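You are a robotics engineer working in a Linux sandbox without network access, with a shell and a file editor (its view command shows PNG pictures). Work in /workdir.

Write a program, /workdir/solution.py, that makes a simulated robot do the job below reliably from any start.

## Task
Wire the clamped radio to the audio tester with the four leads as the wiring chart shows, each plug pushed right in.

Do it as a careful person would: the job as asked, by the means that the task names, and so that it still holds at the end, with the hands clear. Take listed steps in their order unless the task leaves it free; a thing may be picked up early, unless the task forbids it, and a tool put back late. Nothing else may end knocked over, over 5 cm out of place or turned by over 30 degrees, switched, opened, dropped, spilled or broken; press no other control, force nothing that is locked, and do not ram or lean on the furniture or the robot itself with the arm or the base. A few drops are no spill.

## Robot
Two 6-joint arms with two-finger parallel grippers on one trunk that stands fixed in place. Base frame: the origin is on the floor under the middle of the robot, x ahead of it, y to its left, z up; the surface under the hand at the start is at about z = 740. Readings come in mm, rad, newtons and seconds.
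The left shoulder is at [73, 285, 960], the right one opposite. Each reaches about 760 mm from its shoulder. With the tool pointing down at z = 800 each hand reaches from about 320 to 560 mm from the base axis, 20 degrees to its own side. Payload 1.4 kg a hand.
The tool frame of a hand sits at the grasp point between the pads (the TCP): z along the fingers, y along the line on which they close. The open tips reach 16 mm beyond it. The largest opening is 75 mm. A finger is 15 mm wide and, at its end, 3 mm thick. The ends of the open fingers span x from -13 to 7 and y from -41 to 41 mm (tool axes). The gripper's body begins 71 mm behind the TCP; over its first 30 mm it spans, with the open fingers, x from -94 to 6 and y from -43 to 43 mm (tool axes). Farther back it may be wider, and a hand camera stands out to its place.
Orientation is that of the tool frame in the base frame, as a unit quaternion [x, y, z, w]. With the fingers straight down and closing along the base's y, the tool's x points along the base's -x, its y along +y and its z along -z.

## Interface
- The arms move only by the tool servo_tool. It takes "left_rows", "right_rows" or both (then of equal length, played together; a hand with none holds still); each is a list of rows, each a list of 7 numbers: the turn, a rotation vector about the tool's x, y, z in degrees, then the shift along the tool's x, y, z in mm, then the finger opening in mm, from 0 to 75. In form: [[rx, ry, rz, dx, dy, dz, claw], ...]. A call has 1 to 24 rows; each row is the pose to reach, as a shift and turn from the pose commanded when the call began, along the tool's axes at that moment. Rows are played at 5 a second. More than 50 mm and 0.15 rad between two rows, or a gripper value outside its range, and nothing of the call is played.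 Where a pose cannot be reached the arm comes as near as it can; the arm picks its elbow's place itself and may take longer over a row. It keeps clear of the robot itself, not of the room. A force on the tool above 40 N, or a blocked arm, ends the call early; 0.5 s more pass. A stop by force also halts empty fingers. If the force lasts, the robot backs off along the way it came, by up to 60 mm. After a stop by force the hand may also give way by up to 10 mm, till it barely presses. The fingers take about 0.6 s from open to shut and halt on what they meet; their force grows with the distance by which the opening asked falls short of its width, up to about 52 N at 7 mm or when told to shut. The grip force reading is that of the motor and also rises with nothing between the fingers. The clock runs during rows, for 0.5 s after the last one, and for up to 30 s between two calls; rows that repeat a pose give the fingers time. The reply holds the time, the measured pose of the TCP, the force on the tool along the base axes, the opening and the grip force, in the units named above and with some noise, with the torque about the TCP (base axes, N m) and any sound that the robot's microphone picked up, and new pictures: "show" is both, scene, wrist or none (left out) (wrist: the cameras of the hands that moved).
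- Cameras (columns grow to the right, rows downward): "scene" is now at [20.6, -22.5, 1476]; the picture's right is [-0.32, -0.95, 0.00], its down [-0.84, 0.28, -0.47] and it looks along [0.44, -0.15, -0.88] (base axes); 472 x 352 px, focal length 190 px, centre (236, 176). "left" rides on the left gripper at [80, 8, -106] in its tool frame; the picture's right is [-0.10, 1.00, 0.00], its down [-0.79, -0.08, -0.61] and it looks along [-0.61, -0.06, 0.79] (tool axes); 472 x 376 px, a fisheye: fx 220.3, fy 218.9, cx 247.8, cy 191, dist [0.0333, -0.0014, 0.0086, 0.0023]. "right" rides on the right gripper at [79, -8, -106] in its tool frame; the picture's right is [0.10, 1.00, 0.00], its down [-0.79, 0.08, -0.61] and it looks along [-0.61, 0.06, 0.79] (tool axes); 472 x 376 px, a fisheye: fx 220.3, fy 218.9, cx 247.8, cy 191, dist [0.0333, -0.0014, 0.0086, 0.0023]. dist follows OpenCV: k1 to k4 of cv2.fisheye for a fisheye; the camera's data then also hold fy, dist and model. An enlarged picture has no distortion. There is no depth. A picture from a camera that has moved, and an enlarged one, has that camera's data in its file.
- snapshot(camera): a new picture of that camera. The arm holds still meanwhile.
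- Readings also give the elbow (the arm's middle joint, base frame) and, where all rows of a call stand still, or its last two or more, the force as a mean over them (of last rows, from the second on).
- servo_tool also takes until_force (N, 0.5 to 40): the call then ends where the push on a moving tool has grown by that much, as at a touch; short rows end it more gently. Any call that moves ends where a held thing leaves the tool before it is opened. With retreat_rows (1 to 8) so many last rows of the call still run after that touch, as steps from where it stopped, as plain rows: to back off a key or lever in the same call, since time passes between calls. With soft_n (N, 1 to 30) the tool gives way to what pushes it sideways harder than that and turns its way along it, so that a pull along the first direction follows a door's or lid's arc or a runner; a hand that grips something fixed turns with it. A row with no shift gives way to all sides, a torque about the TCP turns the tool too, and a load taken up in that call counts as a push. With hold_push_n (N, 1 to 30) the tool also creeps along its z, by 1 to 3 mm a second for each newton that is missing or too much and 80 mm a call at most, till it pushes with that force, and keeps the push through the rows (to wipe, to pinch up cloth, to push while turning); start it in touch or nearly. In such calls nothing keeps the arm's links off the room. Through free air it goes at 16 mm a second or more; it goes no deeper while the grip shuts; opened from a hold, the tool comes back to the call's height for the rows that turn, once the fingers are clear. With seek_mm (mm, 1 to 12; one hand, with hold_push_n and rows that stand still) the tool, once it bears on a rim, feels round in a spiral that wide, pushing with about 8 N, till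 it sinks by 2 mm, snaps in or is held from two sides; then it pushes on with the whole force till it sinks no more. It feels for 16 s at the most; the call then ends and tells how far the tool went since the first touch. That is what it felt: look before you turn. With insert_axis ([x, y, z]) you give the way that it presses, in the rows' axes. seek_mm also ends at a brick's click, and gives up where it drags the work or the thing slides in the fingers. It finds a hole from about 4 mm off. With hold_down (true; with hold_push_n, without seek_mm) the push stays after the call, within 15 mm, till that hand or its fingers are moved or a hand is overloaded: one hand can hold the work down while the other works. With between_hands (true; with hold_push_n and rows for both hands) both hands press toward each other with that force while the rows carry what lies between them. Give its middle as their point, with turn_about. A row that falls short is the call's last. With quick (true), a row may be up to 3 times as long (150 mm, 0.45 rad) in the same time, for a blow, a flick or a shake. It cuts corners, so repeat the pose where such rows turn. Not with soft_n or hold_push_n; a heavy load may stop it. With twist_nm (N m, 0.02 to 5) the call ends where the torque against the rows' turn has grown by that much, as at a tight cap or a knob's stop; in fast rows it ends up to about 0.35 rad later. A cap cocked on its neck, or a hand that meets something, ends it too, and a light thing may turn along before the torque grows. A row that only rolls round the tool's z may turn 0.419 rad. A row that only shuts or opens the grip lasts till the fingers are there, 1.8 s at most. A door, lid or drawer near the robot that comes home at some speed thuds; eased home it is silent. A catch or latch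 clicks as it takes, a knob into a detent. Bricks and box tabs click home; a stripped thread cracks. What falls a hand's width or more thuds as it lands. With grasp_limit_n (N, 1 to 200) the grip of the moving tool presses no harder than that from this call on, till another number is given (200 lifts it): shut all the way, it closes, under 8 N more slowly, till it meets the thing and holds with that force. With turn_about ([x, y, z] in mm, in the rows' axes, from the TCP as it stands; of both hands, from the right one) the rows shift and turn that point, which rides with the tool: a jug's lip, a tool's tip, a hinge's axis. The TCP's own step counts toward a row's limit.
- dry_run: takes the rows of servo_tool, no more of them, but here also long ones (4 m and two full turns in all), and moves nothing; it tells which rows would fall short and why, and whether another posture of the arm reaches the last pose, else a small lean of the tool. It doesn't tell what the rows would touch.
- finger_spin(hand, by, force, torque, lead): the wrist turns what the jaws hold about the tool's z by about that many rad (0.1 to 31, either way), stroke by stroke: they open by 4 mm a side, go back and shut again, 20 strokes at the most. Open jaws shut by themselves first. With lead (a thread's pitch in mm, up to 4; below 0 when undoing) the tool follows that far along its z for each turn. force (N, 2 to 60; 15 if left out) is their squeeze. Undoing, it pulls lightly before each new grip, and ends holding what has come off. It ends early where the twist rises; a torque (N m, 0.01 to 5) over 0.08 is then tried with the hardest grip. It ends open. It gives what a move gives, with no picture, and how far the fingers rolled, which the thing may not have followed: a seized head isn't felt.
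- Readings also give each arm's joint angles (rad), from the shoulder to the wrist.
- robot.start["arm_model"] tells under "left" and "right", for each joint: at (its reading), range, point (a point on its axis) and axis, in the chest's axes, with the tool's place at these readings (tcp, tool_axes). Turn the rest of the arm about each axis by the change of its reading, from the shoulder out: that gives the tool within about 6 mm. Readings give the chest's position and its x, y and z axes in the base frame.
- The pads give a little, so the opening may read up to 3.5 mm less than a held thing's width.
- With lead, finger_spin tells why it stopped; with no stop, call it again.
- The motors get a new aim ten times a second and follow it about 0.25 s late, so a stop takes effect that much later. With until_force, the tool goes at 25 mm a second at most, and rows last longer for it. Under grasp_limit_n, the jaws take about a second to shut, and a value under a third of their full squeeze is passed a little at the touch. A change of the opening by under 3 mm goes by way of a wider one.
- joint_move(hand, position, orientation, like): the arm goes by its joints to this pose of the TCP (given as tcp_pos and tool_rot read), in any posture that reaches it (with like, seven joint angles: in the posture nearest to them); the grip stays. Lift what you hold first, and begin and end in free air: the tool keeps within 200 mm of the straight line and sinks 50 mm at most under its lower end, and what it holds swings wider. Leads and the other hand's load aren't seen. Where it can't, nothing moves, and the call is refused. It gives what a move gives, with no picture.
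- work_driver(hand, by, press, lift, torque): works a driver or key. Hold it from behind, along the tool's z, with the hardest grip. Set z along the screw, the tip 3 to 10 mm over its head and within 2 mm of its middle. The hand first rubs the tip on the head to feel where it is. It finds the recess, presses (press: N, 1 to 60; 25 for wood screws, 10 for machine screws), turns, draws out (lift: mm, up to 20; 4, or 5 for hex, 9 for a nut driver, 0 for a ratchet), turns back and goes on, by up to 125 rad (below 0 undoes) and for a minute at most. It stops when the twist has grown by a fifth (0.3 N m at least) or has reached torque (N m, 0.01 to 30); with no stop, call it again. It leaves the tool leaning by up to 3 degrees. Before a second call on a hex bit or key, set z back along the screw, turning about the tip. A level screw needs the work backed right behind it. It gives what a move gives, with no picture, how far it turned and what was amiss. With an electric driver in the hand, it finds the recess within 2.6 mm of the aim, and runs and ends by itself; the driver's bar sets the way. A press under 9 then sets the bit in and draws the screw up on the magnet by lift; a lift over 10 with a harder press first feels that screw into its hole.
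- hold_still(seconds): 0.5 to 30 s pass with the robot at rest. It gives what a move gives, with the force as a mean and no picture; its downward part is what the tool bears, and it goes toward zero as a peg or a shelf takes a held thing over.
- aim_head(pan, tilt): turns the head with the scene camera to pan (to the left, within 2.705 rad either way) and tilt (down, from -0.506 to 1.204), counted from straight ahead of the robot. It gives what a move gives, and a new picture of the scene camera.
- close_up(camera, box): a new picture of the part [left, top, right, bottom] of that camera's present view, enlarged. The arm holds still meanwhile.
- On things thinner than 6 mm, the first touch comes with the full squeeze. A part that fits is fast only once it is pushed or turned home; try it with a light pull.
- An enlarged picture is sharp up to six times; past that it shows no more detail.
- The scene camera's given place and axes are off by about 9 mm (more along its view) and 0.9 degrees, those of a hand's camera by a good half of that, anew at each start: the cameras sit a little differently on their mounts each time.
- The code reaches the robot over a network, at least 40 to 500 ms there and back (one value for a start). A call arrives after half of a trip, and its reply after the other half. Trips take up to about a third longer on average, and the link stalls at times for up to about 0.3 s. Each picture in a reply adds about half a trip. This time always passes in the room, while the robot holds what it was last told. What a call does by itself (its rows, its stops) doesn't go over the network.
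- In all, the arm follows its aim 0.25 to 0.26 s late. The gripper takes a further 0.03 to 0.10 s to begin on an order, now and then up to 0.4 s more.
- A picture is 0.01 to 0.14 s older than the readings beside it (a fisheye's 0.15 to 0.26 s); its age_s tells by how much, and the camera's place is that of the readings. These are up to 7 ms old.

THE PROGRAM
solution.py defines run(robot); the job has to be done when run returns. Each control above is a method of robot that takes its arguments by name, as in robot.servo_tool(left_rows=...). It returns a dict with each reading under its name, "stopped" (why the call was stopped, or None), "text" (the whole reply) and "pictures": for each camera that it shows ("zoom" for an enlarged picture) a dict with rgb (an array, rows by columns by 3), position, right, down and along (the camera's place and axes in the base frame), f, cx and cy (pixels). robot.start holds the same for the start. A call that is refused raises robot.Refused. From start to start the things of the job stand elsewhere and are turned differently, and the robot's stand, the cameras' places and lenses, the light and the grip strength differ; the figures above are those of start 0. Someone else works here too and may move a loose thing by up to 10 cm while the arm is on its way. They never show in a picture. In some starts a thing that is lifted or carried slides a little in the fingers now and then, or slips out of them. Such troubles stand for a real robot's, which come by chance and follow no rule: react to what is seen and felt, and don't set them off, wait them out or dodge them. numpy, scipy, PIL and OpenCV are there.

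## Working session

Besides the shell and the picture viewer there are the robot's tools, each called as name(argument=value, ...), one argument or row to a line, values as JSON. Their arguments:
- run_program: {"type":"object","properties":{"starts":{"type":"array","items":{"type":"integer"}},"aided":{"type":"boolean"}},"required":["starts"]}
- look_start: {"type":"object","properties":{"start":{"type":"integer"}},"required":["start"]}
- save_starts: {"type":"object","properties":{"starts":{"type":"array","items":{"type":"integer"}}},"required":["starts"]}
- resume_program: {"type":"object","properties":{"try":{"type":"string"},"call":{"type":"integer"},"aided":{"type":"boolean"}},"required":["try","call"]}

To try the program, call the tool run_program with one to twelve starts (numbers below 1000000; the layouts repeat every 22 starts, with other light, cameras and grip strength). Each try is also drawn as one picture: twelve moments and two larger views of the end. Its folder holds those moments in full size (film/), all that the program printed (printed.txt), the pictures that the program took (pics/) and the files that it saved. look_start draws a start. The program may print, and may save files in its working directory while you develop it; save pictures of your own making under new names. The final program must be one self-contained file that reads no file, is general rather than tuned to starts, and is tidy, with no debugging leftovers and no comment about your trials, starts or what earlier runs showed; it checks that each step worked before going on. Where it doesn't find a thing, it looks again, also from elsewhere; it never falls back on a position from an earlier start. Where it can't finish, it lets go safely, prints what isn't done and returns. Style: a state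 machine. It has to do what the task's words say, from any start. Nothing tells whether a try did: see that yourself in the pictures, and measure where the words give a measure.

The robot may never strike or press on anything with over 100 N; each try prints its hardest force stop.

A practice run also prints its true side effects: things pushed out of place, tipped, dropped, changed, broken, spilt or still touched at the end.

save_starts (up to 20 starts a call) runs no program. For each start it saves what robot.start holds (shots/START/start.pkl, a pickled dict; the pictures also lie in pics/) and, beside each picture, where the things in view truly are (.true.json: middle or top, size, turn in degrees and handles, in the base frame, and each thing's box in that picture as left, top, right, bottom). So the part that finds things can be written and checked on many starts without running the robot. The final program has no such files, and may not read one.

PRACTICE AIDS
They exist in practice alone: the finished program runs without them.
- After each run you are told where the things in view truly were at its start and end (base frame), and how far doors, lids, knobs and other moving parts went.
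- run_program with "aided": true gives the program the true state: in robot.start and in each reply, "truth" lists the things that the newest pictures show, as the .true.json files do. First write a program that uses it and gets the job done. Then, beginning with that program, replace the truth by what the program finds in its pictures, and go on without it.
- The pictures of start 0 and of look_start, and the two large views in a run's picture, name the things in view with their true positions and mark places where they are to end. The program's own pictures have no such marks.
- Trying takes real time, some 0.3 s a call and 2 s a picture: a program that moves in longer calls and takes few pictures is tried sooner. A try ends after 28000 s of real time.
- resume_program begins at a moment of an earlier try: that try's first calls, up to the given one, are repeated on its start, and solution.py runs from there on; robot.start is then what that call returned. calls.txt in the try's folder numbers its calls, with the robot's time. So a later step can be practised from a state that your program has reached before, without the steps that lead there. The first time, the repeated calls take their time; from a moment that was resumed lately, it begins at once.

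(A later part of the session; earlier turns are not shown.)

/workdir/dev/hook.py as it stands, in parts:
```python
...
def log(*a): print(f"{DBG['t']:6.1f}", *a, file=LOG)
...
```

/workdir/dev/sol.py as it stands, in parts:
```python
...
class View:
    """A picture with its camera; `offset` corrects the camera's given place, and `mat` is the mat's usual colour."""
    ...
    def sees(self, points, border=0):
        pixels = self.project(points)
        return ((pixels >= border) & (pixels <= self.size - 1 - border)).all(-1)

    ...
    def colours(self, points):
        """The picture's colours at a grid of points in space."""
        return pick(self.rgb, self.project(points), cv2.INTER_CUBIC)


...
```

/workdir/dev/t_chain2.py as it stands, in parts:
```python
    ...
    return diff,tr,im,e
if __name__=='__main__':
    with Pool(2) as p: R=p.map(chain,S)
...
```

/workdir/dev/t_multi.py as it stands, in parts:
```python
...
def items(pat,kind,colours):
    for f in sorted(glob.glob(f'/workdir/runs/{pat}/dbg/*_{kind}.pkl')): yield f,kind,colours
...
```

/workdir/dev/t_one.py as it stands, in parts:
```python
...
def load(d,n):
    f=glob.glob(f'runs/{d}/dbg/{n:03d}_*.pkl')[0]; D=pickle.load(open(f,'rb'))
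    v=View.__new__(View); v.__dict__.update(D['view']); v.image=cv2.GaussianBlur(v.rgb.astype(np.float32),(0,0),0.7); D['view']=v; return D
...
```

```bash
cd /workdir; cat dev/parts/40_plug.py dev/parts/45_panel.py
```

```text
# ---------------------------------------------------------------- fingers and plugs, seen from a hand

def finger_bodies(tool, gap):
    """Both fingers as convex pieces."""
    return [place(tool, (piece + [0, gap / 2, 0]) * [1, side, 1])
            for side in (1, -1) for piece in (FINGER[:8], FINGER[4:])]


def camera_offset(view, tool, gap):
    """How far the hand's camera truly lies from its given place (tool axes), judged by the fingertips, or None."""
    maps = colour_maps(view.image, view.mat)
    dark = (view.image.max(2) < 0.75 * view.mat[1]) & (maps["mat"] < 0.5)
    labels = cv2.connectedComponents(cv2.morphologyEx(dark.astype(np.uint8), cv2.MORPH_OPEN, disc(2)))[1]
    rows, sums = [], []
    for side in (1, -1):
        tip = (FINGER_TIP + [0, gap / 2, 0]) * [1, side, 1]
        end, root = view.project(place(tool, [tip, tip + [0, 2 * side, -18]]))
        near = np.zeros(labels.shape, np.uint8)
        cv2.circle(near, tuple(int(v) for v in root), int(1.2 * norm(end - root)), 1, -1)
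        finger = np.argwhere(labels == np.bincount(labels[(near > 0) & (labels > 0)], minlength=1).argmax())[:, ::-1]
        finger = finger[norm(finger - end, axis=1) < 1.5 * norm(end - root)]
        if len(finger) < 100:
            return None
        forward = finger @ unit(end - root)
        ray = view.ray(finger[forward > forward.max() - 3].mean(0)) @ tool[:3, :3]
        rows.append(np.eye(3) - np.outer(ray, ray))
        sums.append(rows[-1] @ (tip - place(inv(tool), view.origin)))
    offset = np.linalg.lstsq(np.vstack(rows), np.concatenate(sums), rcond=None)[0]
    return offset if norm(offset) < 26 and norm(np.vstack(rows) @ offset - np.concatenate(sums)) < 1.5 else None


def silhouette(core, rounding, eye):
    """Points about 1 mm apart on the outline of a convex body seen from `eye`, and the outward directions there.

    The body is the hull of the points `core`, grown by `rounding`."""
    plane = np.linalg.svd(eye[None])[2][1:].T * norm(eye)
    hull = core[cv2.convexHull((unit(core - eye) @ plane).astype(np.float32), returnPoints=False)[:, 0]]
    points, outward = [], []
    for a, b in zip(hull, np.roll(hull, -1, 0)):
        normal = unit(np.cross(b - a, a - eye))
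        normal *= np.sign(normal @ (a - core.mean(0)))
        count = int(norm((unit(b - eye) - unit(a - eye)) @ plane)) + 1
        points.extend(np.linspace(a, b, count) + normal * rounding)
        outward.extend([normal] * count)
    return np.array(points), np.array(outward)


def sight_gap(points, line, eye):
    """How far points appear from the nearest point of a line, seen from `eye`."""
    return norm(unit(points - eye)[:, None] - unit(line - eye), axis=2).min(1) * norm(eye)


class PlugFinder:
    """Finds a plug of one colour in a picture by its colour and its outline."""
    HIDDEN = 0.4                # what a point counts that another lead covers

    def __init__(self, view, colour):
        self.view, self.colour = view, colour
        maps = colour_maps(view.image, view.mat, 0.45)
        self.fill = self.skin = maps[colour].astype(np.float32)
        r, g, b = np.moveaxis(np.log(view.image + 8), -1, 0)
        grey = np.minimum(r + b - 2 * g, 0)
        self.inner = {"red": r - g, "yellow": (r + g) / 2 - b, "white": grey + np.minimum(r, b),
                      "black": grey - np.minimum(np.maximum(r, g), np.float32(np.log(view.mat[1] + 8)))}[colour]
        self.spill = self.fill * np.float32(0.6 if colour in ("red", "yellow") else 0)
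        if colour == "black":
            self.skin = np.maximum(self.fill, maps["grey"]).astype(np.float32)
        self.bare = (maps["mat"] * (1 - self.skin) * (colour != "black")).astype(np.float32)
        maps = colour_maps(view.image, view.mat)
        others = {"red": ("yellow", "white"), "yellow": ("red", "white")}.get(colour, ("red", "yellow"))
        leads = (sum(maps[other] for other in others) > 0.7).astype(np.uint8)
        self.covered = cv2.dilate(cv2.morphologyEx(leads, cv2.MORPH_OPEN, disc(4)), disc(2))

    def outline(self, T):
        """Points on the plug's outline, and the outward directions there, in its frame.

        The glossy black body mirrors the mat where it is seen edge-on, so its long pin stands in for those parts."""
        eye = place(inv(T), self.view.origin)
        core = corners(*zip(PLUG_ROUNDING - PLUG_HALF, PLUG_HALF - PLUG_ROUNDING))
        points, outward = silhouette(core, PLUG_ROUNDING - GLINT[self.colour], eye)
        clear = sight_gap(points, np.linspace([-18, 0, 0], [-45, 0, -4], 12), eye) > 3
        if self.colour == "black":
            facing = np.sign(points) * unit(eye)
            clear &= ~((facing[:, :2] > 0) & (facing[:, :2] < 0.45) & (np.abs(points[:, :2]) > PLUG_HALF[:2] - 1.5)
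                       & (points[:, 2:] < 4)).any(1)
            axis = np.linspace([PLUG_HALF[0], 0, 0], [PLUG_HALF[0] + PIN_LENGTH["black"] - PIN_SHEEN, 0, 0], 20)
            ring = 1.2 * np.array([[0, np.cos(a), np.sin(a)] for a in np.arange(0, 6.2, np.pi / 4)])
            pin, away = silhouette(np.vstack([axis[0] + ring, axis[-1] + ring]), PIN_SHEEN, eye)
            ahead = eye[0] + (pin[:, 0] - eye[0]) * (eye[2] - PLUG_HALF[2]) / (eye[2] - pin[:, 2]) > PLUG_HALF[0] + 1
            clear &= (sight_gap(points, axis, eye) > 3) | (ahead.sum() < 3)
            return np.vstack([points[clear], pin[ahead]]), np.vstack([outward[clear], away[ahead]])
        return points[clear], outward[clear]

    def scores(self, T, shifts, margin):
        """How well the plug fits at the pose T moved by each of these shifts, from 0 to 1."""
        points, outward = (part[::2] for part in self.outline(T))
        body = corners([-10, -3, 4], [-4, 0, 4], [3])
        inside, outside, middle = (self.view.project(place(T, ring) + (shifts @ T[:3, :3].T)[:, None])
                                   for ring in (points - margin * outward, points + margin * outward, body))
        edge = ramp(pick(self.inner, inside) - pick(self.inner, outside), 0.03, 0.3)
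        edge = edge * pick(self.skin, inside) * (1 - pick(self.spill, outside)) - pick(self.bare, inside)
        edge = np.where(pick(self.covered, inside) | pick(self.covered, outside), self.HIDDEN, edge)
        fill = np.where(pick(self.covered, middle), self.HIDDEN, pick(self.fill, middle))
        return (0.7 * edge.mean(1) + 0.3 * fill.mean(1)) * self.view.sees(place(T, shifts), 10)

    def search(self, guess, shifts, turns):
        """The three best fitting poses, some way apart, among these shifts and turns of a guess."""
        scores = np.array([self.scores(guess @ pose(rotation=turn(vector)), shifts @ turn(vector), 1.5) - 0.1 * norm(vector)
                           for vector in turns])
        best = scores.max(0) - 0.001 * norm(shifts, axis=1)
        for _ in range(3):
            k = best.argmax()
            best[norm(shifts - shifts[k], axis=1) < 3.5] = -np.inf
            yield guess @ pose(shifts[k], turn(turns[scores[:, k].argmax()]))

    def fit(self, T, prior, spread):
        """The pose refined on the outline, and how well it fits, from 0 to 1."""
        for reach in (2.5, 1.8, 1.2, 0.8):
            points, outward = self.outline(T)
            misfit, _ = outline_misfit(self.view, T, points, outward, reach, self.covered, self.inner)
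            T = settle(T, [(misfit, 0.2 + 0.25 * reach)], prior, spread)
        hidden = pick(self.covered, self.view.project(place(T, points))).sum()
        share = ((np.abs(misfit(T)) < 0.5).sum() + self.HIDDEN * hidden) / len(points)
        return T, (share + self.scores(T, np.zeros((1, 3)), 1.2)[0]) / 2

    def has_cable(self, T):
        """Whether the cable leaves the end that the pose takes for the rear."""
        strips = (place(T, corners(way * np.arange(22, 32, 2), range(-4, 5), [0])).reshape(5, 9, 3) for way in (-1, 1))
        rear, front = (pick(self.fill, self.view.project(strip)).max(1).mean() for strip in strips)
        return rear > 0.5 or rear > front

    def best(self, trials, least):
        """The best pose from these trials, each the arguments of a fit, or None. A later one must be clearly better."""
        best, bar = None, least
        for trial in trials:
            T, fitness = self.fit(*trial)
            best, bar = (T, fitness + 0.06) if fitness > bar else (best, max(bar, least + 0.06))
            if bar > 0.86:
                break
        return best

    def lying(self, guess, radius):
        """Trials for a lying plug: as far off as guessed, then nearer (a stretched arm sags), then up on one edge."""
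        steps, turns = np.arange(-radius, radius + 1, 2.0), corners([0], [0], np.radians(np.arange(-24, 25, 8)))
        shifts, sure = corners(steps, steps, [0]), radius < 20
        spread = np.array([4, 6, 4, 0.04, 0.03, 0.1] if sure else [10, 10, 8, 0.06, 0.06, 0.2])
        first = next(self.search(guess, shifts, turns))
        yield first, guess if sure else first, spread
        depths = np.outer([-8, 0, 8, 16, 24, 32], unit(place(inv(guess), self.view.origin)))
        for T in self.search(guess, (shifts + depths[:, None]).reshape(-1, 3), turns):
            yield T, T, spread
        for roll in (0.5, -0.5):
            T = first @ pose(rotation=turn([roll, 0, 0]))
            yield T, T, np.r_[spread[:3], 0.2, spread[4:]]

    def on_bench(self, guess, radius):
        """A lying plug within `radius` of a guess: its pose, or None."""
        return self.best(self.lying(guess, radius), 0.6 if radius < 20 else 0.54)

    def in_hand(self, guess):
        """A plug between the fingers, or None. It may have slid in them, but keeps the pitch that it was gripped at."""
        across = np.cross(unit(place(inv(guess), self.view.origin) * [1, 0, 1]), [0, 1, 0])
        starts = self.search(guess, np.outer(np.arange(-8, 8.1, 0.5), across), np.zeros((1, 3)))
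        return self.best(((T, T, [2, 0.2, 2, 0.003, 0.006, 0.003]) for T in starts), 0.42)
# ---------------------------------------------------------------- panels, seen from a hand

class Panel:
    """The front of a unit. Its labels and holes are learnt from one picture and tracked in later ones."""
    CELL, PATCH = 0.4, 12
    HALF_WIDTH, LOW, HIGH = 86.0, -8.0, 20.0
    SPREAD = np.array([30, 30, 30, 0.06, 0.06, 0.06])

    def __init__(self, name, T):
        self.name, self.pose = name, T
        self.marks = None
        self.patches = []
        half, foot, top = FACE[name]
        ys, zs = np.linspace(4 - half, half - 4, 40), np.linspace(foot + 4, top - 4, 10)
        edges = ((corners([0], ys, [top]), [0, 0, 1]), (corners([0], ys, [foot]), [0, 0, -1]),
                 (corners([0], [half], zs), [0, 1, 0]), (corners([0], [-half], zs), [0, -1, 0]))
        self.rim = np.vstack([points for points, _ in edges])
        self.outward = np.vstack([np.tile(way, (len(points), 1)) for points, way in edges]).astype(float)

    def _ink(self, view, T, margin=0.0):
        grid = face_grid(T, self.CELL, self.HALF_WIDTH + margin, self.LOW - margin, self.HIGH + margin)
        return ink(view.colours(grid), int(11 / self.CELL)), grid

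    def _point(self, row, column):
        return [0.0, self.HALF_WIDTH - column * self.CELL, self.HIGH - row * self.CELL]

    def learn(self, view, hidden):
        """Fits the pose to the four holes and the rim and keeps the face's marks; gives the pose as seen, or None."""
        pixels = find_holes(view, self.pose)
        if pixels is None:
            return None
        holes = point_misfit(view, SOCKETS, pixels)
        T = settle(self.pose, [(holes, 20)], self.pose, [200, 200, 200, 0.002, 0.002, 0.002])
        T = settle(T, [(holes, 0.2)], self.pose, self.SPREAD)
        for reach in (4, 2, 1):
            rim, _ = outline_misfit(view, T, self.rim, self.outward, reach, hidden)
            T = settle(T, [(holes, 0.1), (rim, 0.3 + 0.2 * reach)], self.pose, self.SPREAD)
        self.marks, grid = self._ink(view, T)
        if np.abs(holes(T)).max() > 0.8 or pick(hidden, view.project(grid)).any() or not view.sees(grid).all():
            return None
        spots = [(y, LABEL_Z) for y in np.arange(-80, 81, 3.0)] + [(y, 0) for y in SOCKETS[:, 1]]
        boxes = [(round((self.HIGH - z) / self.CELL), round((self.HALF_WIDTH - y) / self.CELL)) for y, z in spots]
        self.patches = [box for box in boxes if (self._patch(self.marks, *box) > 0.25).mean() > 0.1]
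        return T

    def _patch(self, marks, row, column, margin=0):
        return marks[row - self.PATCH:row + self.PATCH + 2 * margin + 1, column - self.PATCH:column + self.PATCH + 2 * margin + 1]

    def _likeness(self, view, T, hidden, reach):
        """For each patch, how well its visible part matches at each shift up to `reach`."""
        cells = round(reach / self.CELL)
        marks, grid = self._ink(view, T, cells * self.CELL)
        clear = ((pick(hidden, view.project(grid)) == 0) & view.sees(grid)).astype(np.float32)
        return [correlation(self._patch(marks, *box, cells), self._patch(clear, *box, cells), self._patch(self.marks, *box))
                for box in self.patches], cells

    def track(self, view, hidden, guess, reach):
        """The pose as seen in this picture, looked for within `reach` of a guess, or None."""
        maps, cells = self._likeness(view, guess, hidden, reach)
        votes = sum(cv2.dilate(np.maximum(match - 0.6, 0) ** 2, disc(reach / 4)) for match in maps)
        row, column = np.unravel_index(cv2.GaussianBlur(votes, (0, 0), 2).argmax(), votes.shape)
        T = guess @ pose([0, (cells - column) * self.CELL, (cells - row) * self.CELL])
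        spread = np.repeat([0.5, 0.002], 3) * reach
        for near in (min(6, reach / 2), 2.8, 1.6):
            maps, cells = self._likeness(view, T, hidden, near)
            points, seen = [], []
            for (row, column), match in zip(self.patches, maps):
                down, right = np.unravel_index(match.argmax(), match.shape)
                around = match[max(down - 1, 0):down + 2, max(right - 1, 0):right + 2]
                if match.max() > 0.75 and around.shape == (3, 3) and around.all():
                    points.append(self._point(row, column))
                    seen.append(self._point(row + down - cells + peak(around[:, 1]), column + right - cells + peak(around[1])))
            if len(points) < 4:
                return None
            marks = point_misfit(view, np.array(points), view.project(place(T, seen)))
            T = settle(T, [(marks, 0.15 * near)], guess, spread)
            rim, _ = outline_misfit(view, T, self.rim, self.outward, 0.6 * near, hidden)
            T = settle(T, [(marks, 0.15 * near), (rim, 0.3 * near)], guess, spread)
        agree = (norm(marks(T).reshape(-1, 2), axis=1) < 0.6).sum()
        edge = (np.abs(rim(T)) < 0.6).sum()
        return T if agree >= max(4, 0.6 * len(points)) and agree + edge / 3 >= 11 else None

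    def labels(self):
        """The four labels' pictures, from left to right."""
        rows = np.s_[:round((self.HIGH - LABEL_Z + 5) / self.CELL)]
        middles = np.round((self.HALF_WIDTH - SOCKETS[:, 1]) / self.CELL).astype(int)
        return [self.marks[rows, middle - 51:middle + 52] for middle in middles]

    def bores(self):
        """The four holes' radii, from left to right."""
        row = round(self.HIGH / self.CELL)
        holes = [self.marks[row - 14:row + 15, middle - 14:middle + 15]
                 for middle in np.round((self.HALF_WIDTH - SOCKETS[:, 1]) / self.CELL).astype(int)]
        return np.array([np.sqrt((hole > 0.5 * hole.max()).sum() / np.pi) * self.CELL for hole in holes])


def correlation(picture, clear, patch):
    """How well a patch matches the clear part of a picture at each shift; 0 where too little of it is clear."""
    def sums(a, b):
        return cv2.matchTemplate(a, b, cv2.TM_CCORR)

    ones, shown = np.ones_like(patch), picture * clear
    count = np.maximum(sums(clear, ones), 1)
    mine, its = sums(shown, ones), sums(clear, patch)
    scatter = (sums(shown ** 2, ones) - mine ** 2 / count) * (sums(clear, patch ** 2) - its ** 2 / count)
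    enough = (count > 0.6 * patch.size) & (its > 0.6 * patch.sum())
    return enough * (sums(shown, patch) - mine * its / count) / np.sqrt(np.maximum(scatter, 1e-2))


def peak(values):
    """Where the parabola through three values peaks, counted from the middle one."""
    return float(np.clip(0.5 * (values[0] - values[2]) / min(values[0] - 2 * values[1] + values[2], -1e-6), -1, 1))
```

```bash
cd /workdir; cat dev/parts/50_arm.py; cat dev/hook.py
```

```text
# ---------------------------------------------------------------- arms

class Interrupted(Exception):
    """A move ended early, or has no way."""


class Arm:
    """One arm. Its joints are soft, so the pose that it aims at and the pose that it reads are kept apart."""
    JOINTS = [0, 1, 3, 4, 5, 6]
    STIFFNESS = np.array([80e3, 80e3, 80e3, 10e3, 10e3, 10e3])          # N mm per rad
    FRICTION = np.array([3.5, 10, 5, 6.5, 4.5, 5]) / 1000               # by so much a joint trails its aim
    WORKING = np.array([0.3, 0.5, 1.5, 1.0, 1.57, 0.0])
    FOLDED = np.array([-0.5, -0.5, 2.2, 1.2, 1.57, 0.0])

    def __init__(self, robot, side):
        self.robot, self.side = robot, side
        model, chest = robot.start["arm_model"][side], np.array(robot.start["chest position"])
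        self.zero, self.limits = np.array(model["at"])[self.JOINTS], np.array(model["range"])[self.JOINTS]
        self.pivots, self.axes = np.array(model["point"])[self.JOINTS] + chest, unit(model["axis"])[self.JOINTS]
        self.zero_pose = pose(model["tcp"] + chest, Rotation.from_matrix(np.array(model["tool_axes"]).T).as_matrix())
        self._read(robot.start)
        self.aim, self.opening = self.tool, float(np.clip(self.gap, 0, 75))
        self.lens, self.lens_tool = View(robot.start["pictures"][side]), self.tool
        self.camera_offset = None
        self.rest = self.FOLDED.copy()
        self.lag, self.unsure = np.zeros(6), True
        self.heard = Counter()

    def _read(self, reply):
        side = self.side
        self.tool = pose(reply[f"{side}_tcp_pos"], Rotation.from_quat(reply[f"{side}_tool_rot"]).as_matrix())
        self.joints = np.array(reply[f"{side}_joint angles"])[self.JOINTS]
        self.gap, self.squeeze = reply[f"{side}_finger_gap"], reply[f"{side}_grasp_force"]

    def _call(self, control, **arguments):
        reply = control(**arguments)
        self.heard.update(re.findall(r"\w+", str(reply.get("heard"))))
        return reply

    def forward(self, joints):
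        """The tool's pose at these joint angles, and its Jacobian."""
        T, pivots, axes = np.eye(4), [], []
        for pivot, axis, angle in zip(self.pivots, self.axes, joints - self.zero):
            pivots.append(place(T, pivot))
            axes.append(T[:3, :3] @ axis)
            rotation = turn(axis * angle)
            T = T @ pose(pivot - rotation @ pivot, rotation)
        T = T @ self.zero_pose
        return T, np.vstack([np.cross(axes, T[:3, 3] - np.array(pivots)).T, np.transpose(axes)])

    def solve(self, T, margin=0.0):
        """Joint angles that reach T and keep `margin` from their limits and from a straight elbow, or None."""
        low, high = self.limits[:, 0] + margin, self.limits[:, 1] - margin
        low[2] = 0.3 + 3 * margin
        joints, weights = self.WORKING, np.array([1, 1, 1, 200, 200, 200])
        for _ in range(30):
            there, jacobian = self.forward(joints)
            error = weights * np.r_[T[:3, 3] - there[:3, 3], turn_of(T[:3, :3] @ there[:3, :3].T)]
            if norm(error) < 0.05:
                return joints
            jacobian = jacobian * weights[:, None]
            step = np.linalg.solve(jacobian.T @ jacobian + 4 * np.eye(6), jacobian.T @ error)
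            joints = np.clip(joints + step * min(1, 0.5 / np.abs(step).max()), low, high)
        return None

    def reaches(self, *poses):
        return all(self.solve(T, 0.1) is not None for T in poses)

    def within_reach(self, T):
        """T, drawn toward the shoulder where the arm cannot reach it as it is."""
        inward = unit((self.pivots[0] - T[:3, 3]) * [1, 1, 0])
        poses = [shifted(T, step * inward) for step in (0, 20, 40, 70)]
        return next((X for X in poses if self.solve(X) is not None), poses[-1])

    def unsteadiness(self, T):
        """How prone the arm is to sway at T, with its elbow near straight or its wrist bent far sideways."""
        joints = self.angles(T)
        return ramp(joints[2], 1.0, 0.6) + 0.18 * ramp(abs(joints[4] - np.pi / 2), 0.42, 0.55)

    def points(self, gap):
        """Points that fill the fingers, the gripper's body, the camera and the wrist, in the tool frame."""
        fingers = [lattice([np.interp(z, [-55, 16], [-70, -3]), 0, z], [7, np.interp(z, [-55, -5, 16], [25, 7, 3]), z])
                   for z in np.linspace(-66, 16, 9)]
        finger = np.vstack(fingers) + [0, gap / 2, 0]
        camera = place(inv(self.lens_tool), self.lens.origin) + [5, 0, -6]
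        return np.vstack([finger, finger * [1, -1, 1], lattice([-94, -43, -101], [6, 43, -71]),
                          lattice(camera - 22, camera + 22), lattice([-85, -48, -240], [5, 48, -101], 30)])

    def play(self, poses, opening=None, **options):
        """Aims at these poses in turn. Raises Interrupted at a stop that was not asked for."""
        self.opening = self.opening if opening is None else float(opening)
        for first in range(0, len(poses), 24):
            part = poses[first:first + 24]
            steps = [inv(self.aim) @ T for T in part]
            rows = [np.r_[np.degrees(turn_of(D[:3, :3])), D[:3, 3], self.opening].tolist() for D in steps]
            reply = self._call(self.robot.servo_tool, **{f"{self.side}_rows": rows}, **options)
            self._read(reply)
            self.aim = self.tool if reply["stopped"] else part[-1]
            self.unsure |= bool(reply["stopped"])
            if reply["stopped"] and "until_force" not in options:
                raise Interrupted(reply["stopped"])

    def turns(self, A, B):
        """How far the joints turn to take the tool from A to B, both near where it is."""
        weights = np.array([1, 1, 1, 200, 200, 200])
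        way = np.r_[B[:3, 3] - A[:3, 3], turn_of(B[:3, :3] @ A[:3, :3].T)]
        return np.linalg.lstsq(self.forward(self.joints)[1] * weights[:, None], way * weights, rcond=0.01)[0]

    def turned(self, T, turns):
        """T carried along with the tool when the joints turn so far."""
        return self.forward(self.joints + turns)[0] @ inv(self.forward(self.joints)[0]) @ T

    def glide(self, poses, opening=None, **options):
        """Plays poses that end in free air. Where the tool comes to rest tells anew where the robot truly aims."""
        way = [self.aim] + poses
        self.play(poses, opening, **options)
        for A, B in list(zip(way, way[1:]))[-4:]:
            self.lag = np.clip(self.lag + self.turns(A, B), -self.FRICTION, self.FRICTION)
        surprise = self.lag - self.turns(self.tool, self.aim)
        if not self.unsure and apart(way[0], way[-1])[0] < 55:
            surprise = 0.5 * np.clip(surprise, -0.012, 0.012)
        self.aim, self.unsure = self.turned(self.aim, surprise), False

    def go(self, *poses, opening=None, stride=30.0, **options):
        self.glide(through(self.aim, *poses, stride=stride), opening, **options)

    def grip(self, opening, **options):
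        self.play([self.aim] * 2, opening, **options)

    def touch_down(self, T):
        """Lowers the hand from above T till it bears on the mat; a stop well above T comes from the joints' friction."""
        for _ in range(4):
            self.play(straight(self.aim, shifted(T, [0, 0, -24]), 4), until_force=4)
            if self.tool[2, 3] < T[2, 3] + 6.5:
                break

    def arc(self, postures, count):
        """The tool's poses while the joints turn evenly from here through these postures."""
        start = self.solve(self.aim)
        postures = [self.joints if start is None else start, *postures]
        return [self.forward(q)[0] for a, b in zip(postures, postures[1:]) for q in np.linspace(a, b, count)]

    def swing(self, *postures, opening=None):
        way, stops = self.arc(postures, 200), [self.aim]
        for T, following in zip(way, way[1:]):
            if (np.array(apart(stops[-1], following)) > (40, 0.12)).any():
                stops.append(T)
        self.glide(through(*stops, way[-1], stride=49), opening)

    def travel(self, T, opening=None):
        """Goes to T in a straight line if the arm can follow one, else by its joints."""
        if all(self.solve(X) is not None for X in straight(self.aim, T)):
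            self.go(T, opening=opening)
        else:
            self.swing(self.angles(T), opening=opening)

    def climb(self):
        """Lifts a low hand to the travelling height."""
        if self.tool[2, 3] < TRAVEL_Z - 15:
            self.go(self.within_reach(at_height(self.aim, TRAVEL_Z)))

    def angles(self, T):
        joints = self.solve(T)
        if joints is None:
            raise Interrupted("out of reach")
        return joints

    def leading(self, T):
        """The aim that brings the tool to T although its joints stick."""
        return self.turned(T, self.FRICTION * np.clip(self.turns(self.tool, T) / 0.004, -1, 1))

    def pressing(self, T, point, force):
        """The aim that bends the joints just so that the tool, held at T, bears on `point` with this force."""
        joints = self.angles(T)
        torques = self.forward(joints)[1].T @ np.r_[force, np.cross(point - T[:3, 3], force)]
        return self.forward(np.clip(joints + torques / self.STIFFNESS, *self.limits.T))[0]

    def look(self, points):
        """An enlarged picture of these points from the hand's camera, once the arm has stopped swaying."""
        offset = np.zeros(3) if self.camera_offset is None else self.camera_offset
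        for attempt in range(4):
            if attempt:
                self._read(self._call(self.robot.hold_still, seconds=attempt))
            box = self.lens.frame(place(self.lens_tool, place(inv(self.tool), points) - offset))
            picture = self._call(self.robot.close_up, camera=self.side, box=box)["pictures"]["zoom"]
            sway = picture["position"] - place(self.tool @ inv(self.lens_tool), self.lens.origin)
            self.tool = shifted(self.tool, sway)
            if norm(sway) < 1:
                break
        return View(picture, self.tool[:3, :3] @ offset, self.lens.mat)

    def fingers(self):
        return finger_bodies(self.tool, self.gap)


def leaning(lean):
    """The tool's axes in a plug's frame: fingers down, and tipped toward the pin by `lean`."""
    return turn([0, -lean, 0]) @ np.diag([-1.0, 1.0, -1.0])


@dataclass(frozen=True)
class Hold:
    """A way to grip a plug; with `backward` the hand is turned round, which serves only for moving the plug."""
    lean: float
    roll: float = 0.0
    backward: bool = False

    @property
    def cost(self):
        return (abs(self.lean - 0.58) + abs(self.roll)) / 0.44 + self.backward

    @property
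    def pushes(self):
        return self.lean > LEAST_LEAN and not self.backward

    @property
    def upright(self):
        return replace(self, roll=0.0)

    @property
    def pose(self):
        """The tool's pose in the plug's frame: above cables on the mat, and short of the plug's front."""
        axes = leaning(self.lean)
        heel, toe = axes @ FINGER[0], axes @ FINGER[1]
        ahead = min(4.0, 8.5 - 24.5 * np.tan(0.75 - self.lean)) if self.pushes else 4.0
        return (pose(rotation=turn([self.roll, 0, 0]) @ turn([0, 0, np.pi * self.backward]))
                @ pose([ahead - toe[0], 0, 4.3 - PLUG_HALF[2] - heel[2]], axes))
# ================= development hooks =================
import os, pickle, time, traceback, sys
np.set_printoptions(precision=1, suppress=True, linewidth=220)
DBG = {'n': 0, 't': 0.0, 'truth': None, 'state': '', 'W': None, 'reply': None, 'pic': None}
os.makedirs('dbg', exist_ok=True)
LOG = open('log.txt', 'w', buffering=1)
def log(*a): print(f"{DBG['t']:6.1f}", *a, file=LOG)
def _six(T): return np.r_[T[:3, 3], np.degrees(turn_of(T[:3, :3]))]
def _dots(im, px, col, r=0.9):
    for u in np.asarray(px).reshape(-1, 2):
        if np.abs(u).max() < 5000: cv2.circle(im, tuple(int(x) for x in np.round(u * 16)), int(r * 16), col, -1, cv2.LINE_AA, 4)
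def _save(tag, im, text='', **data):
    DBG['n'] += 1; name = f"dbg/{DBG['n']:03d}_{tag}"
    im = im.copy(); cv2.putText(im, f"{DBG['n']} {tag} {text}", (3, 13), 0, 0.42, (0, 255, 255), 1, cv2.LINE_AA)
    cv2.imwrite(name + '.jpg', im[:, :, ::-1], [cv2.IMWRITE_JPEG_QUALITY, 88])
    if data: pickle.dump(data, open(name + '.pkl', 'wb'))
    return DBG['n']
def _vd(v): return {k: x for k, x in v.__dict__.items() if k != 'image'}
def _wrap(cls, name, after):
    f = getattr(cls, name)
    def g(self, *a, **k):
        r = f(self, *a, **k)
        try: after(self, r, *a, **k)
        except Exception: log('HOOK', traceback.format_exc())
        return r
    setattr(cls, name, g)
def _true(colour, p):
    ts = [t for t in DBG['truth'] or [] if t['name'] == colour + ' plug']
    if not ts: return ''
    t = min(ts, key=lambda t: norm(np.array(t['centre']) - p)); return "true %d %d %d yaw %d tilt %d" % (*t['centre'], (t['yaw'] + 270) % 360 - 180, t['tilt'])
def _plug(tag):
    def after(self, T, guess, *a):
        im = self.view.rgb.copy(); job = DBG['W'].job; X = T if T is not None else getattr(self, 'last', T)
        if X is not None:
            _dots(im, self.view.project(place(X, self.outline(X)[0][::2])), (255, 0, 255) if T is not None else (255, 0, 0))
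            _dots(im, self.view.project(place(X, [[15 + PIN_LENGTH[job.colour], 0, 0]])), (0, 255, 255), 2)
        n = _save(tag, im, f'{self.quality[0]:.2f} {self.quality[1]:.2f}', view=_vd(self.view), guess=guess, T=T, tool=job.arm.tool, colour=job.colour, gap=job.arm.gap, args=a)
        if X is not None:
            rel = _six(inv(job.arm.tool @ inv(job.hold.pose)) @ X)
            log(f'  [{n}] {tag} {"" if T is not None else "NONE"} q {self.quality[0]:.2f} {self.quality[1]:.2f} at {X[:3, 3]} {np.degrees(heading(X)):.0f} rel {rel}', _six(inv(guess) @ X)[[0, 2]] if tag == 'hand' else '', _true(job.colour, X[:3, 3]))
    return after
def _fit(self, r, *a):
    if r[1] > getattr(self, 'quality', (-9,))[0]: self.last, self.quality = r[0], (r[1], self.scores(r[0], np.zeros((1, 3)), 1.2)[0])
_wrap(PlugFinder, 'fit', _fit)
_wrap(PlugFinder, 'on_bench', _plug('bench')); _wrap(PlugFinder, 'in_hand', _plug('hand'))
def _learn(self, T, view, hidden):
    im = view.rgb.copy(); im[hidden > 0] //= 2
    if T is not None: _dots(im, view.project(place(T, np.r_[self.rim, SOCKETS])), (255, 0, 255))
    n = _save('learn', im, view=_vd(view), hidden=hidden, pose=self.pose, name=self.name, T=T)
    log(f'  [{n}] learn', self.name, np.round(getattr(self, 'quality', 0), 2).tolist(), None if T is None else _six(T), 'guess', _six(self.pose))
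_wrap(Panel, 'learn', _learn)
MOVES = []
_glide = Arm.glide
def glide(self, poses, *a, **k):
    rec = dict(state=DBG['state'], side=self.side, n=DBG['n'], t=DBG['t'], q0=self.joints, unsure=self.unsure, dist=apart(self.aim, poses[-1])[0])
    _glide(self, poses, *a, **k)
    rec.update(q=self.joints, lag=self.turns(self.tool, poses[-1]), model=self.lag, err=self.tool[:3, 3] - poses[-1][:3, 3]); MOVES.append(rec); pickle.dump(MOVES, open('dbg/moves.pkl', 'wb'))
Arm.glide = glide
_look = Arm.look
def look(self, points):
    DBG['view'] = _look(self, points); return DBG['view']
Arm.look = look
_find_cable = Wiring.find_cable
def find_cable(self, pinch):
    r = None
    try:
        r = _find_cable(self, pinch); return r
    finally:
        v = DBG['view']; im = v.rgb.copy(); _dots(im, v.project(place(pinch, [[0, 0, 14]])), (255, 0, 0), 2)
        if r is not None: _dots(im, v.project(place(r, [[x, 0, 14] for x in (-8, 0, 8)])), (255, 0, 255), 2)
        n = _save('cable', im, view=_vd(v), pinch=pinch, tool=self.job.arm.tool); log(f'  [{n}] cable', None if r is None else _six(inv(pinch) @ r))
Wiring.find_cable = find_cable
_wrap(Wiring, 'presence', lambda self, r, c, n: log('  presence', c, n, round(float(r), 2)))
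_wrap(Wiring, 'lift', lambda self, r, arm, plug: log('  gap', arm.gap))
_wrap(Planner, 'job', lambda self, r, c, n, p, arms: len(arms) == 1 and log('  replanned', r and (np.degrees([r.hold.lean, r.hold.roll]), r.spot is not None)))
_wrap(Arm, 'grip', lambda self, r, o, **k: o < 5 and log('  shut', self.gap, DBG['reply'][self.side + '_grasp_force']))
_wrap(Panel, 'track', lambda self, T, view, hidden, guess, reach: DBG.update(track=(self, T, view, hidden, guess, reach)))
def _sight(self, ok, *a):
    P, T, view, hidden, guess, reach = DBG['track']; im = view.rgb.copy(); arm = self.job.arm; X = arm.tool @ self.grip
    cv2.drawContours(im, cv2.findContours(hidden, cv2.RETR_LIST, cv2.CHAIN_APPROX_NONE)[0], -1, (0, 120, 255), 1)
    if T is not None: _dots(im, view.project(place(T, P.rim)), (255, 0, 255)); _dots(im, view.project(place(T, SOCKETS)), (255, 128, 0), 1.6)
    _dots(im, view.project(place(X, PlugFinder(view, self.job.colour).outline(X)[0][::2])), (0, 255, 0))
    _dots(im, view.project(place(X, [[15 + PIN_LENGTH[self.job.colour], 0, 0]])), (0, 255, 255), 1.6)
    n = _save('sight', im, f"{DBG['state']} {self.miss if T is not None else 'NONE'}", view=_vd(view), hidden=hidden, guess=guess, reach=reach, name=P.name, T=T, tool=arm.tool, grip=self.grip, colour=self.job.colour, gap=arm.gap)
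    if T is None: log(f'  [{n}] sight NONE', np.round(getattr(P, 'quality', 0), 2).tolist())
    else: log(f'  [{n}] miss', self.miss, 'tilt', _six(inv(T) @ X)[3:], _true(self.job.colour, X[:3, 3]))
_wrap(Wiring, 'sight', _sight)
def _choose(self, job):
    L = self.layout; b = L.bench; im = L.rgb.copy(); im[~L.seen] = im[~L.seen] * 0.6
    for c in COLOURS:
        for sc, T in L.plugs(c) if any((c, u) not in self.work.seated for u in UNITS) else []:
            a, e = b.cells(place(T, [[0, 0, 0], [30, 0, 0]])).astype(int); cv2.arrowedLine(im, tuple(map(int, a)), tuple(map(int, e)), (255, 0, 255), 1)
            cv2.putText(im, f'{sc:.2f}', (int(a[0]) - 10, int(a[1]) - 9), 0, 0.33, (0, 0, 255), 1)
    pt = lambda T: tuple(int(x) for x in b.cells(T[:3, 3])); text = 'None'
    if isinstance(job, Job):
        cv2.circle(im, pt(job.plug), 16, (0, 255, 255), 1); h = job.hold
        if job.spot is not None: cv2.circle(im, pt(job.spot), 8, (0, 0, 255), 1)
        text = f'{job.colour} {job.arm.side} -> {job.unit}{"" if job.spot is None else " RELAY"} cost {job.cost:.1f} lean {np.degrees(h.lean):.0f} roll {np.degrees(h.roll):.0f}{" back" * h.backward}' + ('' if job.spot is None else f' spot {job.spot[:2, 3]} {np.degrees(heading(job.spot)):.0f}')
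        extra = f'at {job.plug[:2, 3]} {np.degrees(heading(job.plug)):.0f} ' + _true(job.colour, job.plug[:3, 3])
    elif job:
        cv2.arrowedLine(im, pt(job.tool), pt(shifted(job.tool, job.pull)), (0, 255, 255), 1); text = f'tug {job.colour} {job.arm.side}'; extra = f'{job.tool[:2, 3]} by {job.pull[:2]}'
    else: extra = ''
    n = _save('layout', im, text, layout=dict(rgb=L.rgb, seen=L.seen, bench=(b.front, b.back, b.right, b.left)), panels={k: p.pose for k, p in self.work.panels.items()}, seated=set(self.work.seated), sockets=self.work.sockets, failures=dict(self.work.failures))
    log(f'[{n}] JOB', text, extra)
_wrap(Planner, 'choose', _choose)
_camera_offset = camera_offset
def camera_offset(view, tool, gap):
    r = _camera_offset(view, tool, gap); n = _save('tips', view.rgb, view=_vd(view), tool=tool, gap=gap); log(f'  [{n}] offset', r); return r
for _s in State:
    if _s is not State.DONE:
        def _mk(name, f):
            def g(self):
                DBG['state'] = name
                if name not in ('choose', 'line_up', 'carry', 'grasp', 'approach'): log(name.upper())
                try: return f(self)
                except Exception as e: log('!!', name, type(e).__name__, str(e)[:160]); raise
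            return g
        setattr(Wiring, _s.name.lower(), _mk(_s.name.lower(), getattr(Wiring, _s.name.lower())))
class _Robot:
    def __init__(self, robot): self._r = robot; self.start = robot.start; self.Refused = robot.Refused; self.calls = self.pics = 0
    def __getattr__(self, name):
        def call(**k):
            r = getattr(self._r, name)(**k); self.calls += 1; self.pics += len(r.get('pictures') or ())
            DBG['t'] = r.get('t', DBG['t']); DBG['reply'] = r
            if r.get('truth') is not None and r.get('pictures'): DBG['truth'] = r['truth']
            if name == 'hold_still': log('  sway')
            if r.get('heard'): log('  heard', r['heard'])
            if r.get('stopped'): log('  stopped', r['stopped'][8:75])
            x = [l for l in r.get('text', '').split('\n') if 'short' in l or 'reach' in l or 'clear' in l]
            if x: log('  note', x[0][:160])
            return r
        return call
def run(robot):
    R = _Robot(robot); W = DBG['W'] = Wiring(R); t0 = time.time(); c0 = time.process_time()
    try: W.run()
    except Exception: log(traceback.format_exc()); raise
    finally:
        if W.work: pickle.dump({k: p.__dict__ for k, p in W.work.panels.items()}, open('dbg/panels.pkl', 'wb'))
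        log('END seated', len(W.work.seated) if W.work else None, 'rounds', W.rounds, 'calls', R.calls, 'pics', R.pics, f'real {time.time() - t0:.0f} cpu {time.process_time() - c0:.0f}')
```

save_starts(
  starts=[200,201,202,203,204,205,206,207,208,209,210,211,212,213,214,215,216,217,218,219],
)

```text
shots/200: start.pkl, pics/000_scene.true.json, pics/000_right.true.json, pics/000_left.true.json
shots/201: start.pkl, pics/000_scene.true.json, pics/000_right.true.json, pics/000_left.true.json
shots/202: start.pkl, pics/000_scene.true.json, pics/000_right.true.json, pics/000_left.true.json
shots/203: start.pkl, pics/000_scene.true.json, pics/000_right.true.json, pics/000_left.true.json
shots/204: start.pkl, pics/000_scene.true.json, pics/000_right.true.json, pics/000_left.true.json
shots/205: start.pkl, pics/000_scene.true.json, pics/000_right.true.json, pics/000_left.true.json
shots/206: start.pkl, pics/000_scene.true.json, pics/000_right.true.json, pics/000_left.true.json
shots/207: start.pkl, pics/000_scene.true.json, pics/000_right.true.json, pics/000_left.true.json
shots/208: start.pkl, pics/000_scene.true.json, pics/000_right.true.json, pics/000_left.true.json
shots/209: start.pkl, pics/000_scene.true.json, pics/000_right.true.json, pics/000_left.true.json
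shots/210: start.pkl, pics/000_scene.true.json, pics/000_right.true.json, pics/000_left.true.json
shots/211: start.pkl, pics/000_scene.true.json, pics/000_right.true.json, pics/000_left.true.json
shots/212: start.pkl, pics/000_scene.true.json, pics/000_right.true.json, pics/000_left.true.json
shots/213: start.pkl, pics/000_scene.true.json, pics/000_right.true.json, pics/000_left.true.json
shots/214: start.pkl, pics/000_scene.true.json, pics/000_right.true.json, pics/000_left.true.json
shots/215: start.pkl, pics/000_scene.true.json, pics/000_right.true.json, pics/000_left.true.json
shots/216: start.pkl, pics/000_scene.true.json, pics/000_right.true.json, pics/000_left.true.json
shots/217: start.pkl, pics/000_scene.true.json, pics/000_right.true.json, pics/000_left.true.json
shots/218: start.pkl, pics/000_scene.true.json, pics/000_right.true.json, pics/000_left.true.json
shots/219: start.pkl, pics/000_scene.true.json, pics/000_right.true.json, pics/000_left.true.json
```

```bash
cd /workdir; ls shots | wc -l; ls shots/0 shots/0/pics; ls runs | wc -l; ls runs/025_start170/pics | head; cat runs/025_start170/log.txt | head -20
```

```text
42
shots/0:
pics
start.pkl

shots/0/pics:
000_left.json
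000_left.png
000_left.true.json
000_right.json
000_right.png
000_right.true.json
000_scene.json
000_scene.png
000_scene.true.json
97
000_left.json
000_left.png
000_right.json
000_right.png
000_scene.json
000_scene.png
003_scene.json
003_scene.png
004_zoom.json
004_zoom.png
   0.0 SURVEY
   4.7 !! survey Interrupted the radio and the tester are not both seen
   4.7 RECOVER
   4.7 LOOK_AGAIN
   4.7 SURVEY
   6.7 !! survey Interrupted the radio and the tester are not both seen
   6.7 RECOVER
   6.7 LOOK_AGAIN
   6.7 SURVEY
   8.8 !! survey Interrupted the radio and the tester are not both seen
   8.8 RECOVER
   8.8 LOOK_AGAIN
   8.8 SURVEY
  10.8 !! survey Interrupted the radio and the tester are not both seen
  10.8 RECOVER
  10.8 LOOK_AGAIN
  10.8 SURVEY
  12.8 !! survey Interrupted the radio and the tester are not both seen
  12.8 RECOVER
  12.8 LOOK_AGAIN
```

save_starts(
  starts=[220,221,222,223,224,225,226,227,228,229,230,231,232,233,234,235,236,237,238,239],
)

```text
shots/220: start.pkl, pics/000_scene.true.json, pics/000_right.true.json, pics/000_left.true.json
shots/221: start.pkl, pics/000_scene.true.json, pics/000_right.true.json, pics/000_left.true.json
shots/222: start.pkl, pics/000_scene.true.json, pics/000_right.true.json, pics/000_left.true.json
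shots/223: start.pkl, pics/000_scene.true.json, pics/000_right.true.json, pics/000_left.true.json
shots/224: start.pkl, pics/000_scene.true.json, pics/000_right.true.json, pics/000_left.true.json
shots/225: start.pkl, pics/000_scene.true.json, pics/000_right.true.json, pics/000_left.true.json
shots/226: start.pkl, pics/000_scene.true.json, pics/000_right.true.json, pics/000_left.true.json
shots/227: start.pkl, pics/000_scene.true.json, pics/000_right.true.json, pics/000_left.true.json
shots/228: start.pkl, pics/000_scene.true.json, pics/000_right.true.json, pics/000_left.true.json
shots/229: start.pkl, pics/000_scene.true.json, pics/000_right.true.json, pics/000_left.true.json
shots/230: start.pkl, pics/000_scene.true.json, pics/000_right.true.json, pics/000_left.true.json
shots/231: start.pkl, pics/000_scene.true.json, pics/000_right.true.json, pics/000_left.true.json
shots/232: start.pkl, pics/000_scene.true.json, pics/000_right.true.json, pics/000_left.true.json
shots/233: start.pkl, pics/000_scene.true.json, pics/000_right.true.json, pics/000_left.true.json
shots/234: start.pkl, pics/000_scene.true.json, pics/000_right.true.json, pics/000_left.true.json
shots/235: start.pkl, pics/000_scene.true.json, pics/000_right.true.json, pics/000_left.true.json
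shots/236: start.pkl, pics/000_scene.true.json, pics/000_right.true.json, pics/000_left.true.json
shots/237: start.pkl, pics/000_scene.true.json, pics/000_right.true.json, pics/000_left.true.json
shots/238: start.pkl, pics/000_scene.true.json, pics/000_right.true.json, pics/000_left.true.json
shots/239: start.pkl, pics/000_scene.true.json, pics/000_right.true.json, pics/000_left.true.json
```

save_starts(
  starts=[240,241,242,243,244,245,246,247,248,249,250,251,252,253,254,255,256,257,258,259],
)

```text
shots/240: start.pkl, pics/000_scene.true.json, pics/000_right.true.json, pics/000_left.true.json
shots/241: start.pkl, pics/000_scene.true.json, pics/000_right.true.json, pics/000_left.true.json
shots/242: start.pkl, pics/000_scene.true.json, pics/000_right.true.json, pics/000_left.true.json
shots/243: start.pkl, pics/000_scene.true.json, pics/000_right.true.json, pics/000_left.true.json
shots/244: start.pkl, pics/000_scene.true.json, pics/000_right.true.json, pics/000_left.true.json
shots/245: start.pkl, pics/000_scene.true.json, pics/000_right.true.json, pics/000_left.true.json
shots/246: start.pkl, pics/000_scene.true.json, pics/000_right.true.json, pics/000_left.true.json
shots/247: start.pkl, pics/000_scene.true.json, pics/000_right.true.json, pics/000_left.true.json
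shots/248: start.pkl, pics/000_scene.true.json, pics/000_right.true.json, pics/000_left.true.json
shots/249: start.pkl, pics/000_scene.true.json, pics/000_right.true.json, pics/000_left.true.json
shots/250: start.pkl, pics/000_scene.true.json, pics/000_right.true.json, pics/000_left.true.json
shots/251: start.pkl, pics/000_scene.true.json, pics/000_right.true.json, pics/000_left.true.json
shots/252: start.pkl, pics/000_scene.true.json, pics/000_right.true.json, pics/000_left.true.json
shots/253: start.pkl, pics/000_scene.true.json, pics/000_right.true.json, pics/000_left.true.json
shots/254: start.pkl, pics/000_scene.true.json, pics/000_right.true.json, pics/000_left.true.json
shots/255: start.pkl, pics/000_scene.true.json, pics/000_right.true.json, pics/000_left.true.json
shots/256: start.pkl, pics/000_scene.true.json, pics/000_right.true.json, pics/000_left.true.json
shots/257: start.pkl, pics/000_scene.true.json, pics/000_right.true.json, pics/000_left.true.json
shots/258: start.pkl, pics/000_scene.true.json, pics/000_right.true.json, pics/000_left.true.json
shots/259: start.pkl, pics/000_scene.true.json, pics/000_right.true.json, pics/000_left.true.json
```

```bash
cd /workdir; cat > dev/t_cast.py <<'EOF'
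import sys,glob,json,os,numpy as np,cv2
sys.path.insert(0,'dev')
from sol import *
def pic(f):
    d=json.load(open(f[:-4]+'.json')); d['rgb']=cv2.imread(f)[:,:,::-1]; return d
def starts():
    seen={}
    for d in sorted(glob.glob('runs/*_start*')): seen[int(d.split('start')[-1].split('_')[0])]=d+'/pics'
    for d in glob.glob('shots/*'): seen[int(os.path.basename(d))]=d+'/pics'
    return {k:v for k,v in sorted(seen.items()) if os.path.exists(v+'/000_scene.png') and os.path.exists(v+'/000_left.png')}
def true_mat(v):
    x,y=np.meshgrid(np.arange(270,440,4.),np.arange(-400,200,4.),indexing='ij'); P=np.dstack([x,y,0*x+740])
    c=v.colours(P)[v.sees(P,5)].astype(float)
    s=np.log(c[:,1]+4)-0.5*np.log(c[:,0]+4)-0.5*np.log(c[:,2]+4)
    return np.median(c[(s>np.percentile(s,50))&(s<np.percentile(s,90))],0)
if __name__=='__main__':
    rows=[]
    for k,d in starts().items():
        for cam in ('scene','left','right'):
            v=View(pic(f'{d}/000_{cam}.png')); m=true_mat(v)
            rows.append((k,('scene','left','right').index(cam),*m,np.log(m[0]/m[1]),np.log(m[2]/m[1]),*v.mat))
    R=np.array(rows); np.set_printoptions(precision=2,suppress=True,linewidth=200)
    for c in range(3):
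        r=R[R[:,1]==c]; print('cam',c,len(r))
        for name,col in (('g',3),('r/g',5),('b/g',6)):
            print(' ',name,np.percentile(r[:,col],[0,2,10,50,90,98,100]),'lo',r[np.argsort(r[:,col])[:3],0],'hi',r[np.argsort(-r[:,col])[:3],0])
        print('  green',np.percentile(-(r[:,5]+r[:,6])/2,[0,2,10,50,90,98,100]))
EOF
python3 dev/t_cast.py
```

```text
cam 0 138
  g [ 94.   100.22 107.   125.   144.3  159.08 175.  ] lo [223. 140. 235.] hi [203. 249. 201.]
  r/g [-0.34 -0.3  -0.27 -0.22 -0.17 -0.15 -0.04] lo [158. 223. 227.] hi [170. 235. 231.]
  b/g [-0.36 -0.34 -0.31 -0.27 -0.21 -0.19 -0.18] lo [132. 170.  79.] hi [227. 106. 135.]
  green [0.2  0.21 0.22 0.24 0.26 0.27 0.28]
cam 1 138
  g [ 96.  98. 106. 119. 136. 146. 151.] lo [137. 239. 223.] hi [ 56. 153. 230.]
  r/g [-0.34 -0.3  -0.26 -0.23 -0.18 -0.15 -0.13] lo [208. 142. 106.] hi [232.  91. 246.]
  b/g [-0.36 -0.34 -0.31 -0.26 -0.23 -0.19 -0.15] lo [ 79. 232.   3.] hi [106. 168.  34.]
  green [0.21 0.22 0.23 0.25 0.26 0.28 0.29]
cam 2 138
  g [ 97.   105.   113.7  130.5  151.3  166.34 187.  ] lo [235.  36. 217.] hi [231. 172. 203.]
  r/g [-0.45 -0.31 -0.27 -0.22 -0.17 -0.14 -0.11] lo [251. 149. 174.] hi [132. 235. 238.]
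  b/g [-0.41 -0.34 -0.31 -0.26 -0.21 -0.18 -0.14] lo [132. 235. 169.] hi [251. 249. 134.]
  green [0.21 0.21 0.22 0.24 0.26 0.27 0.3 ]
```

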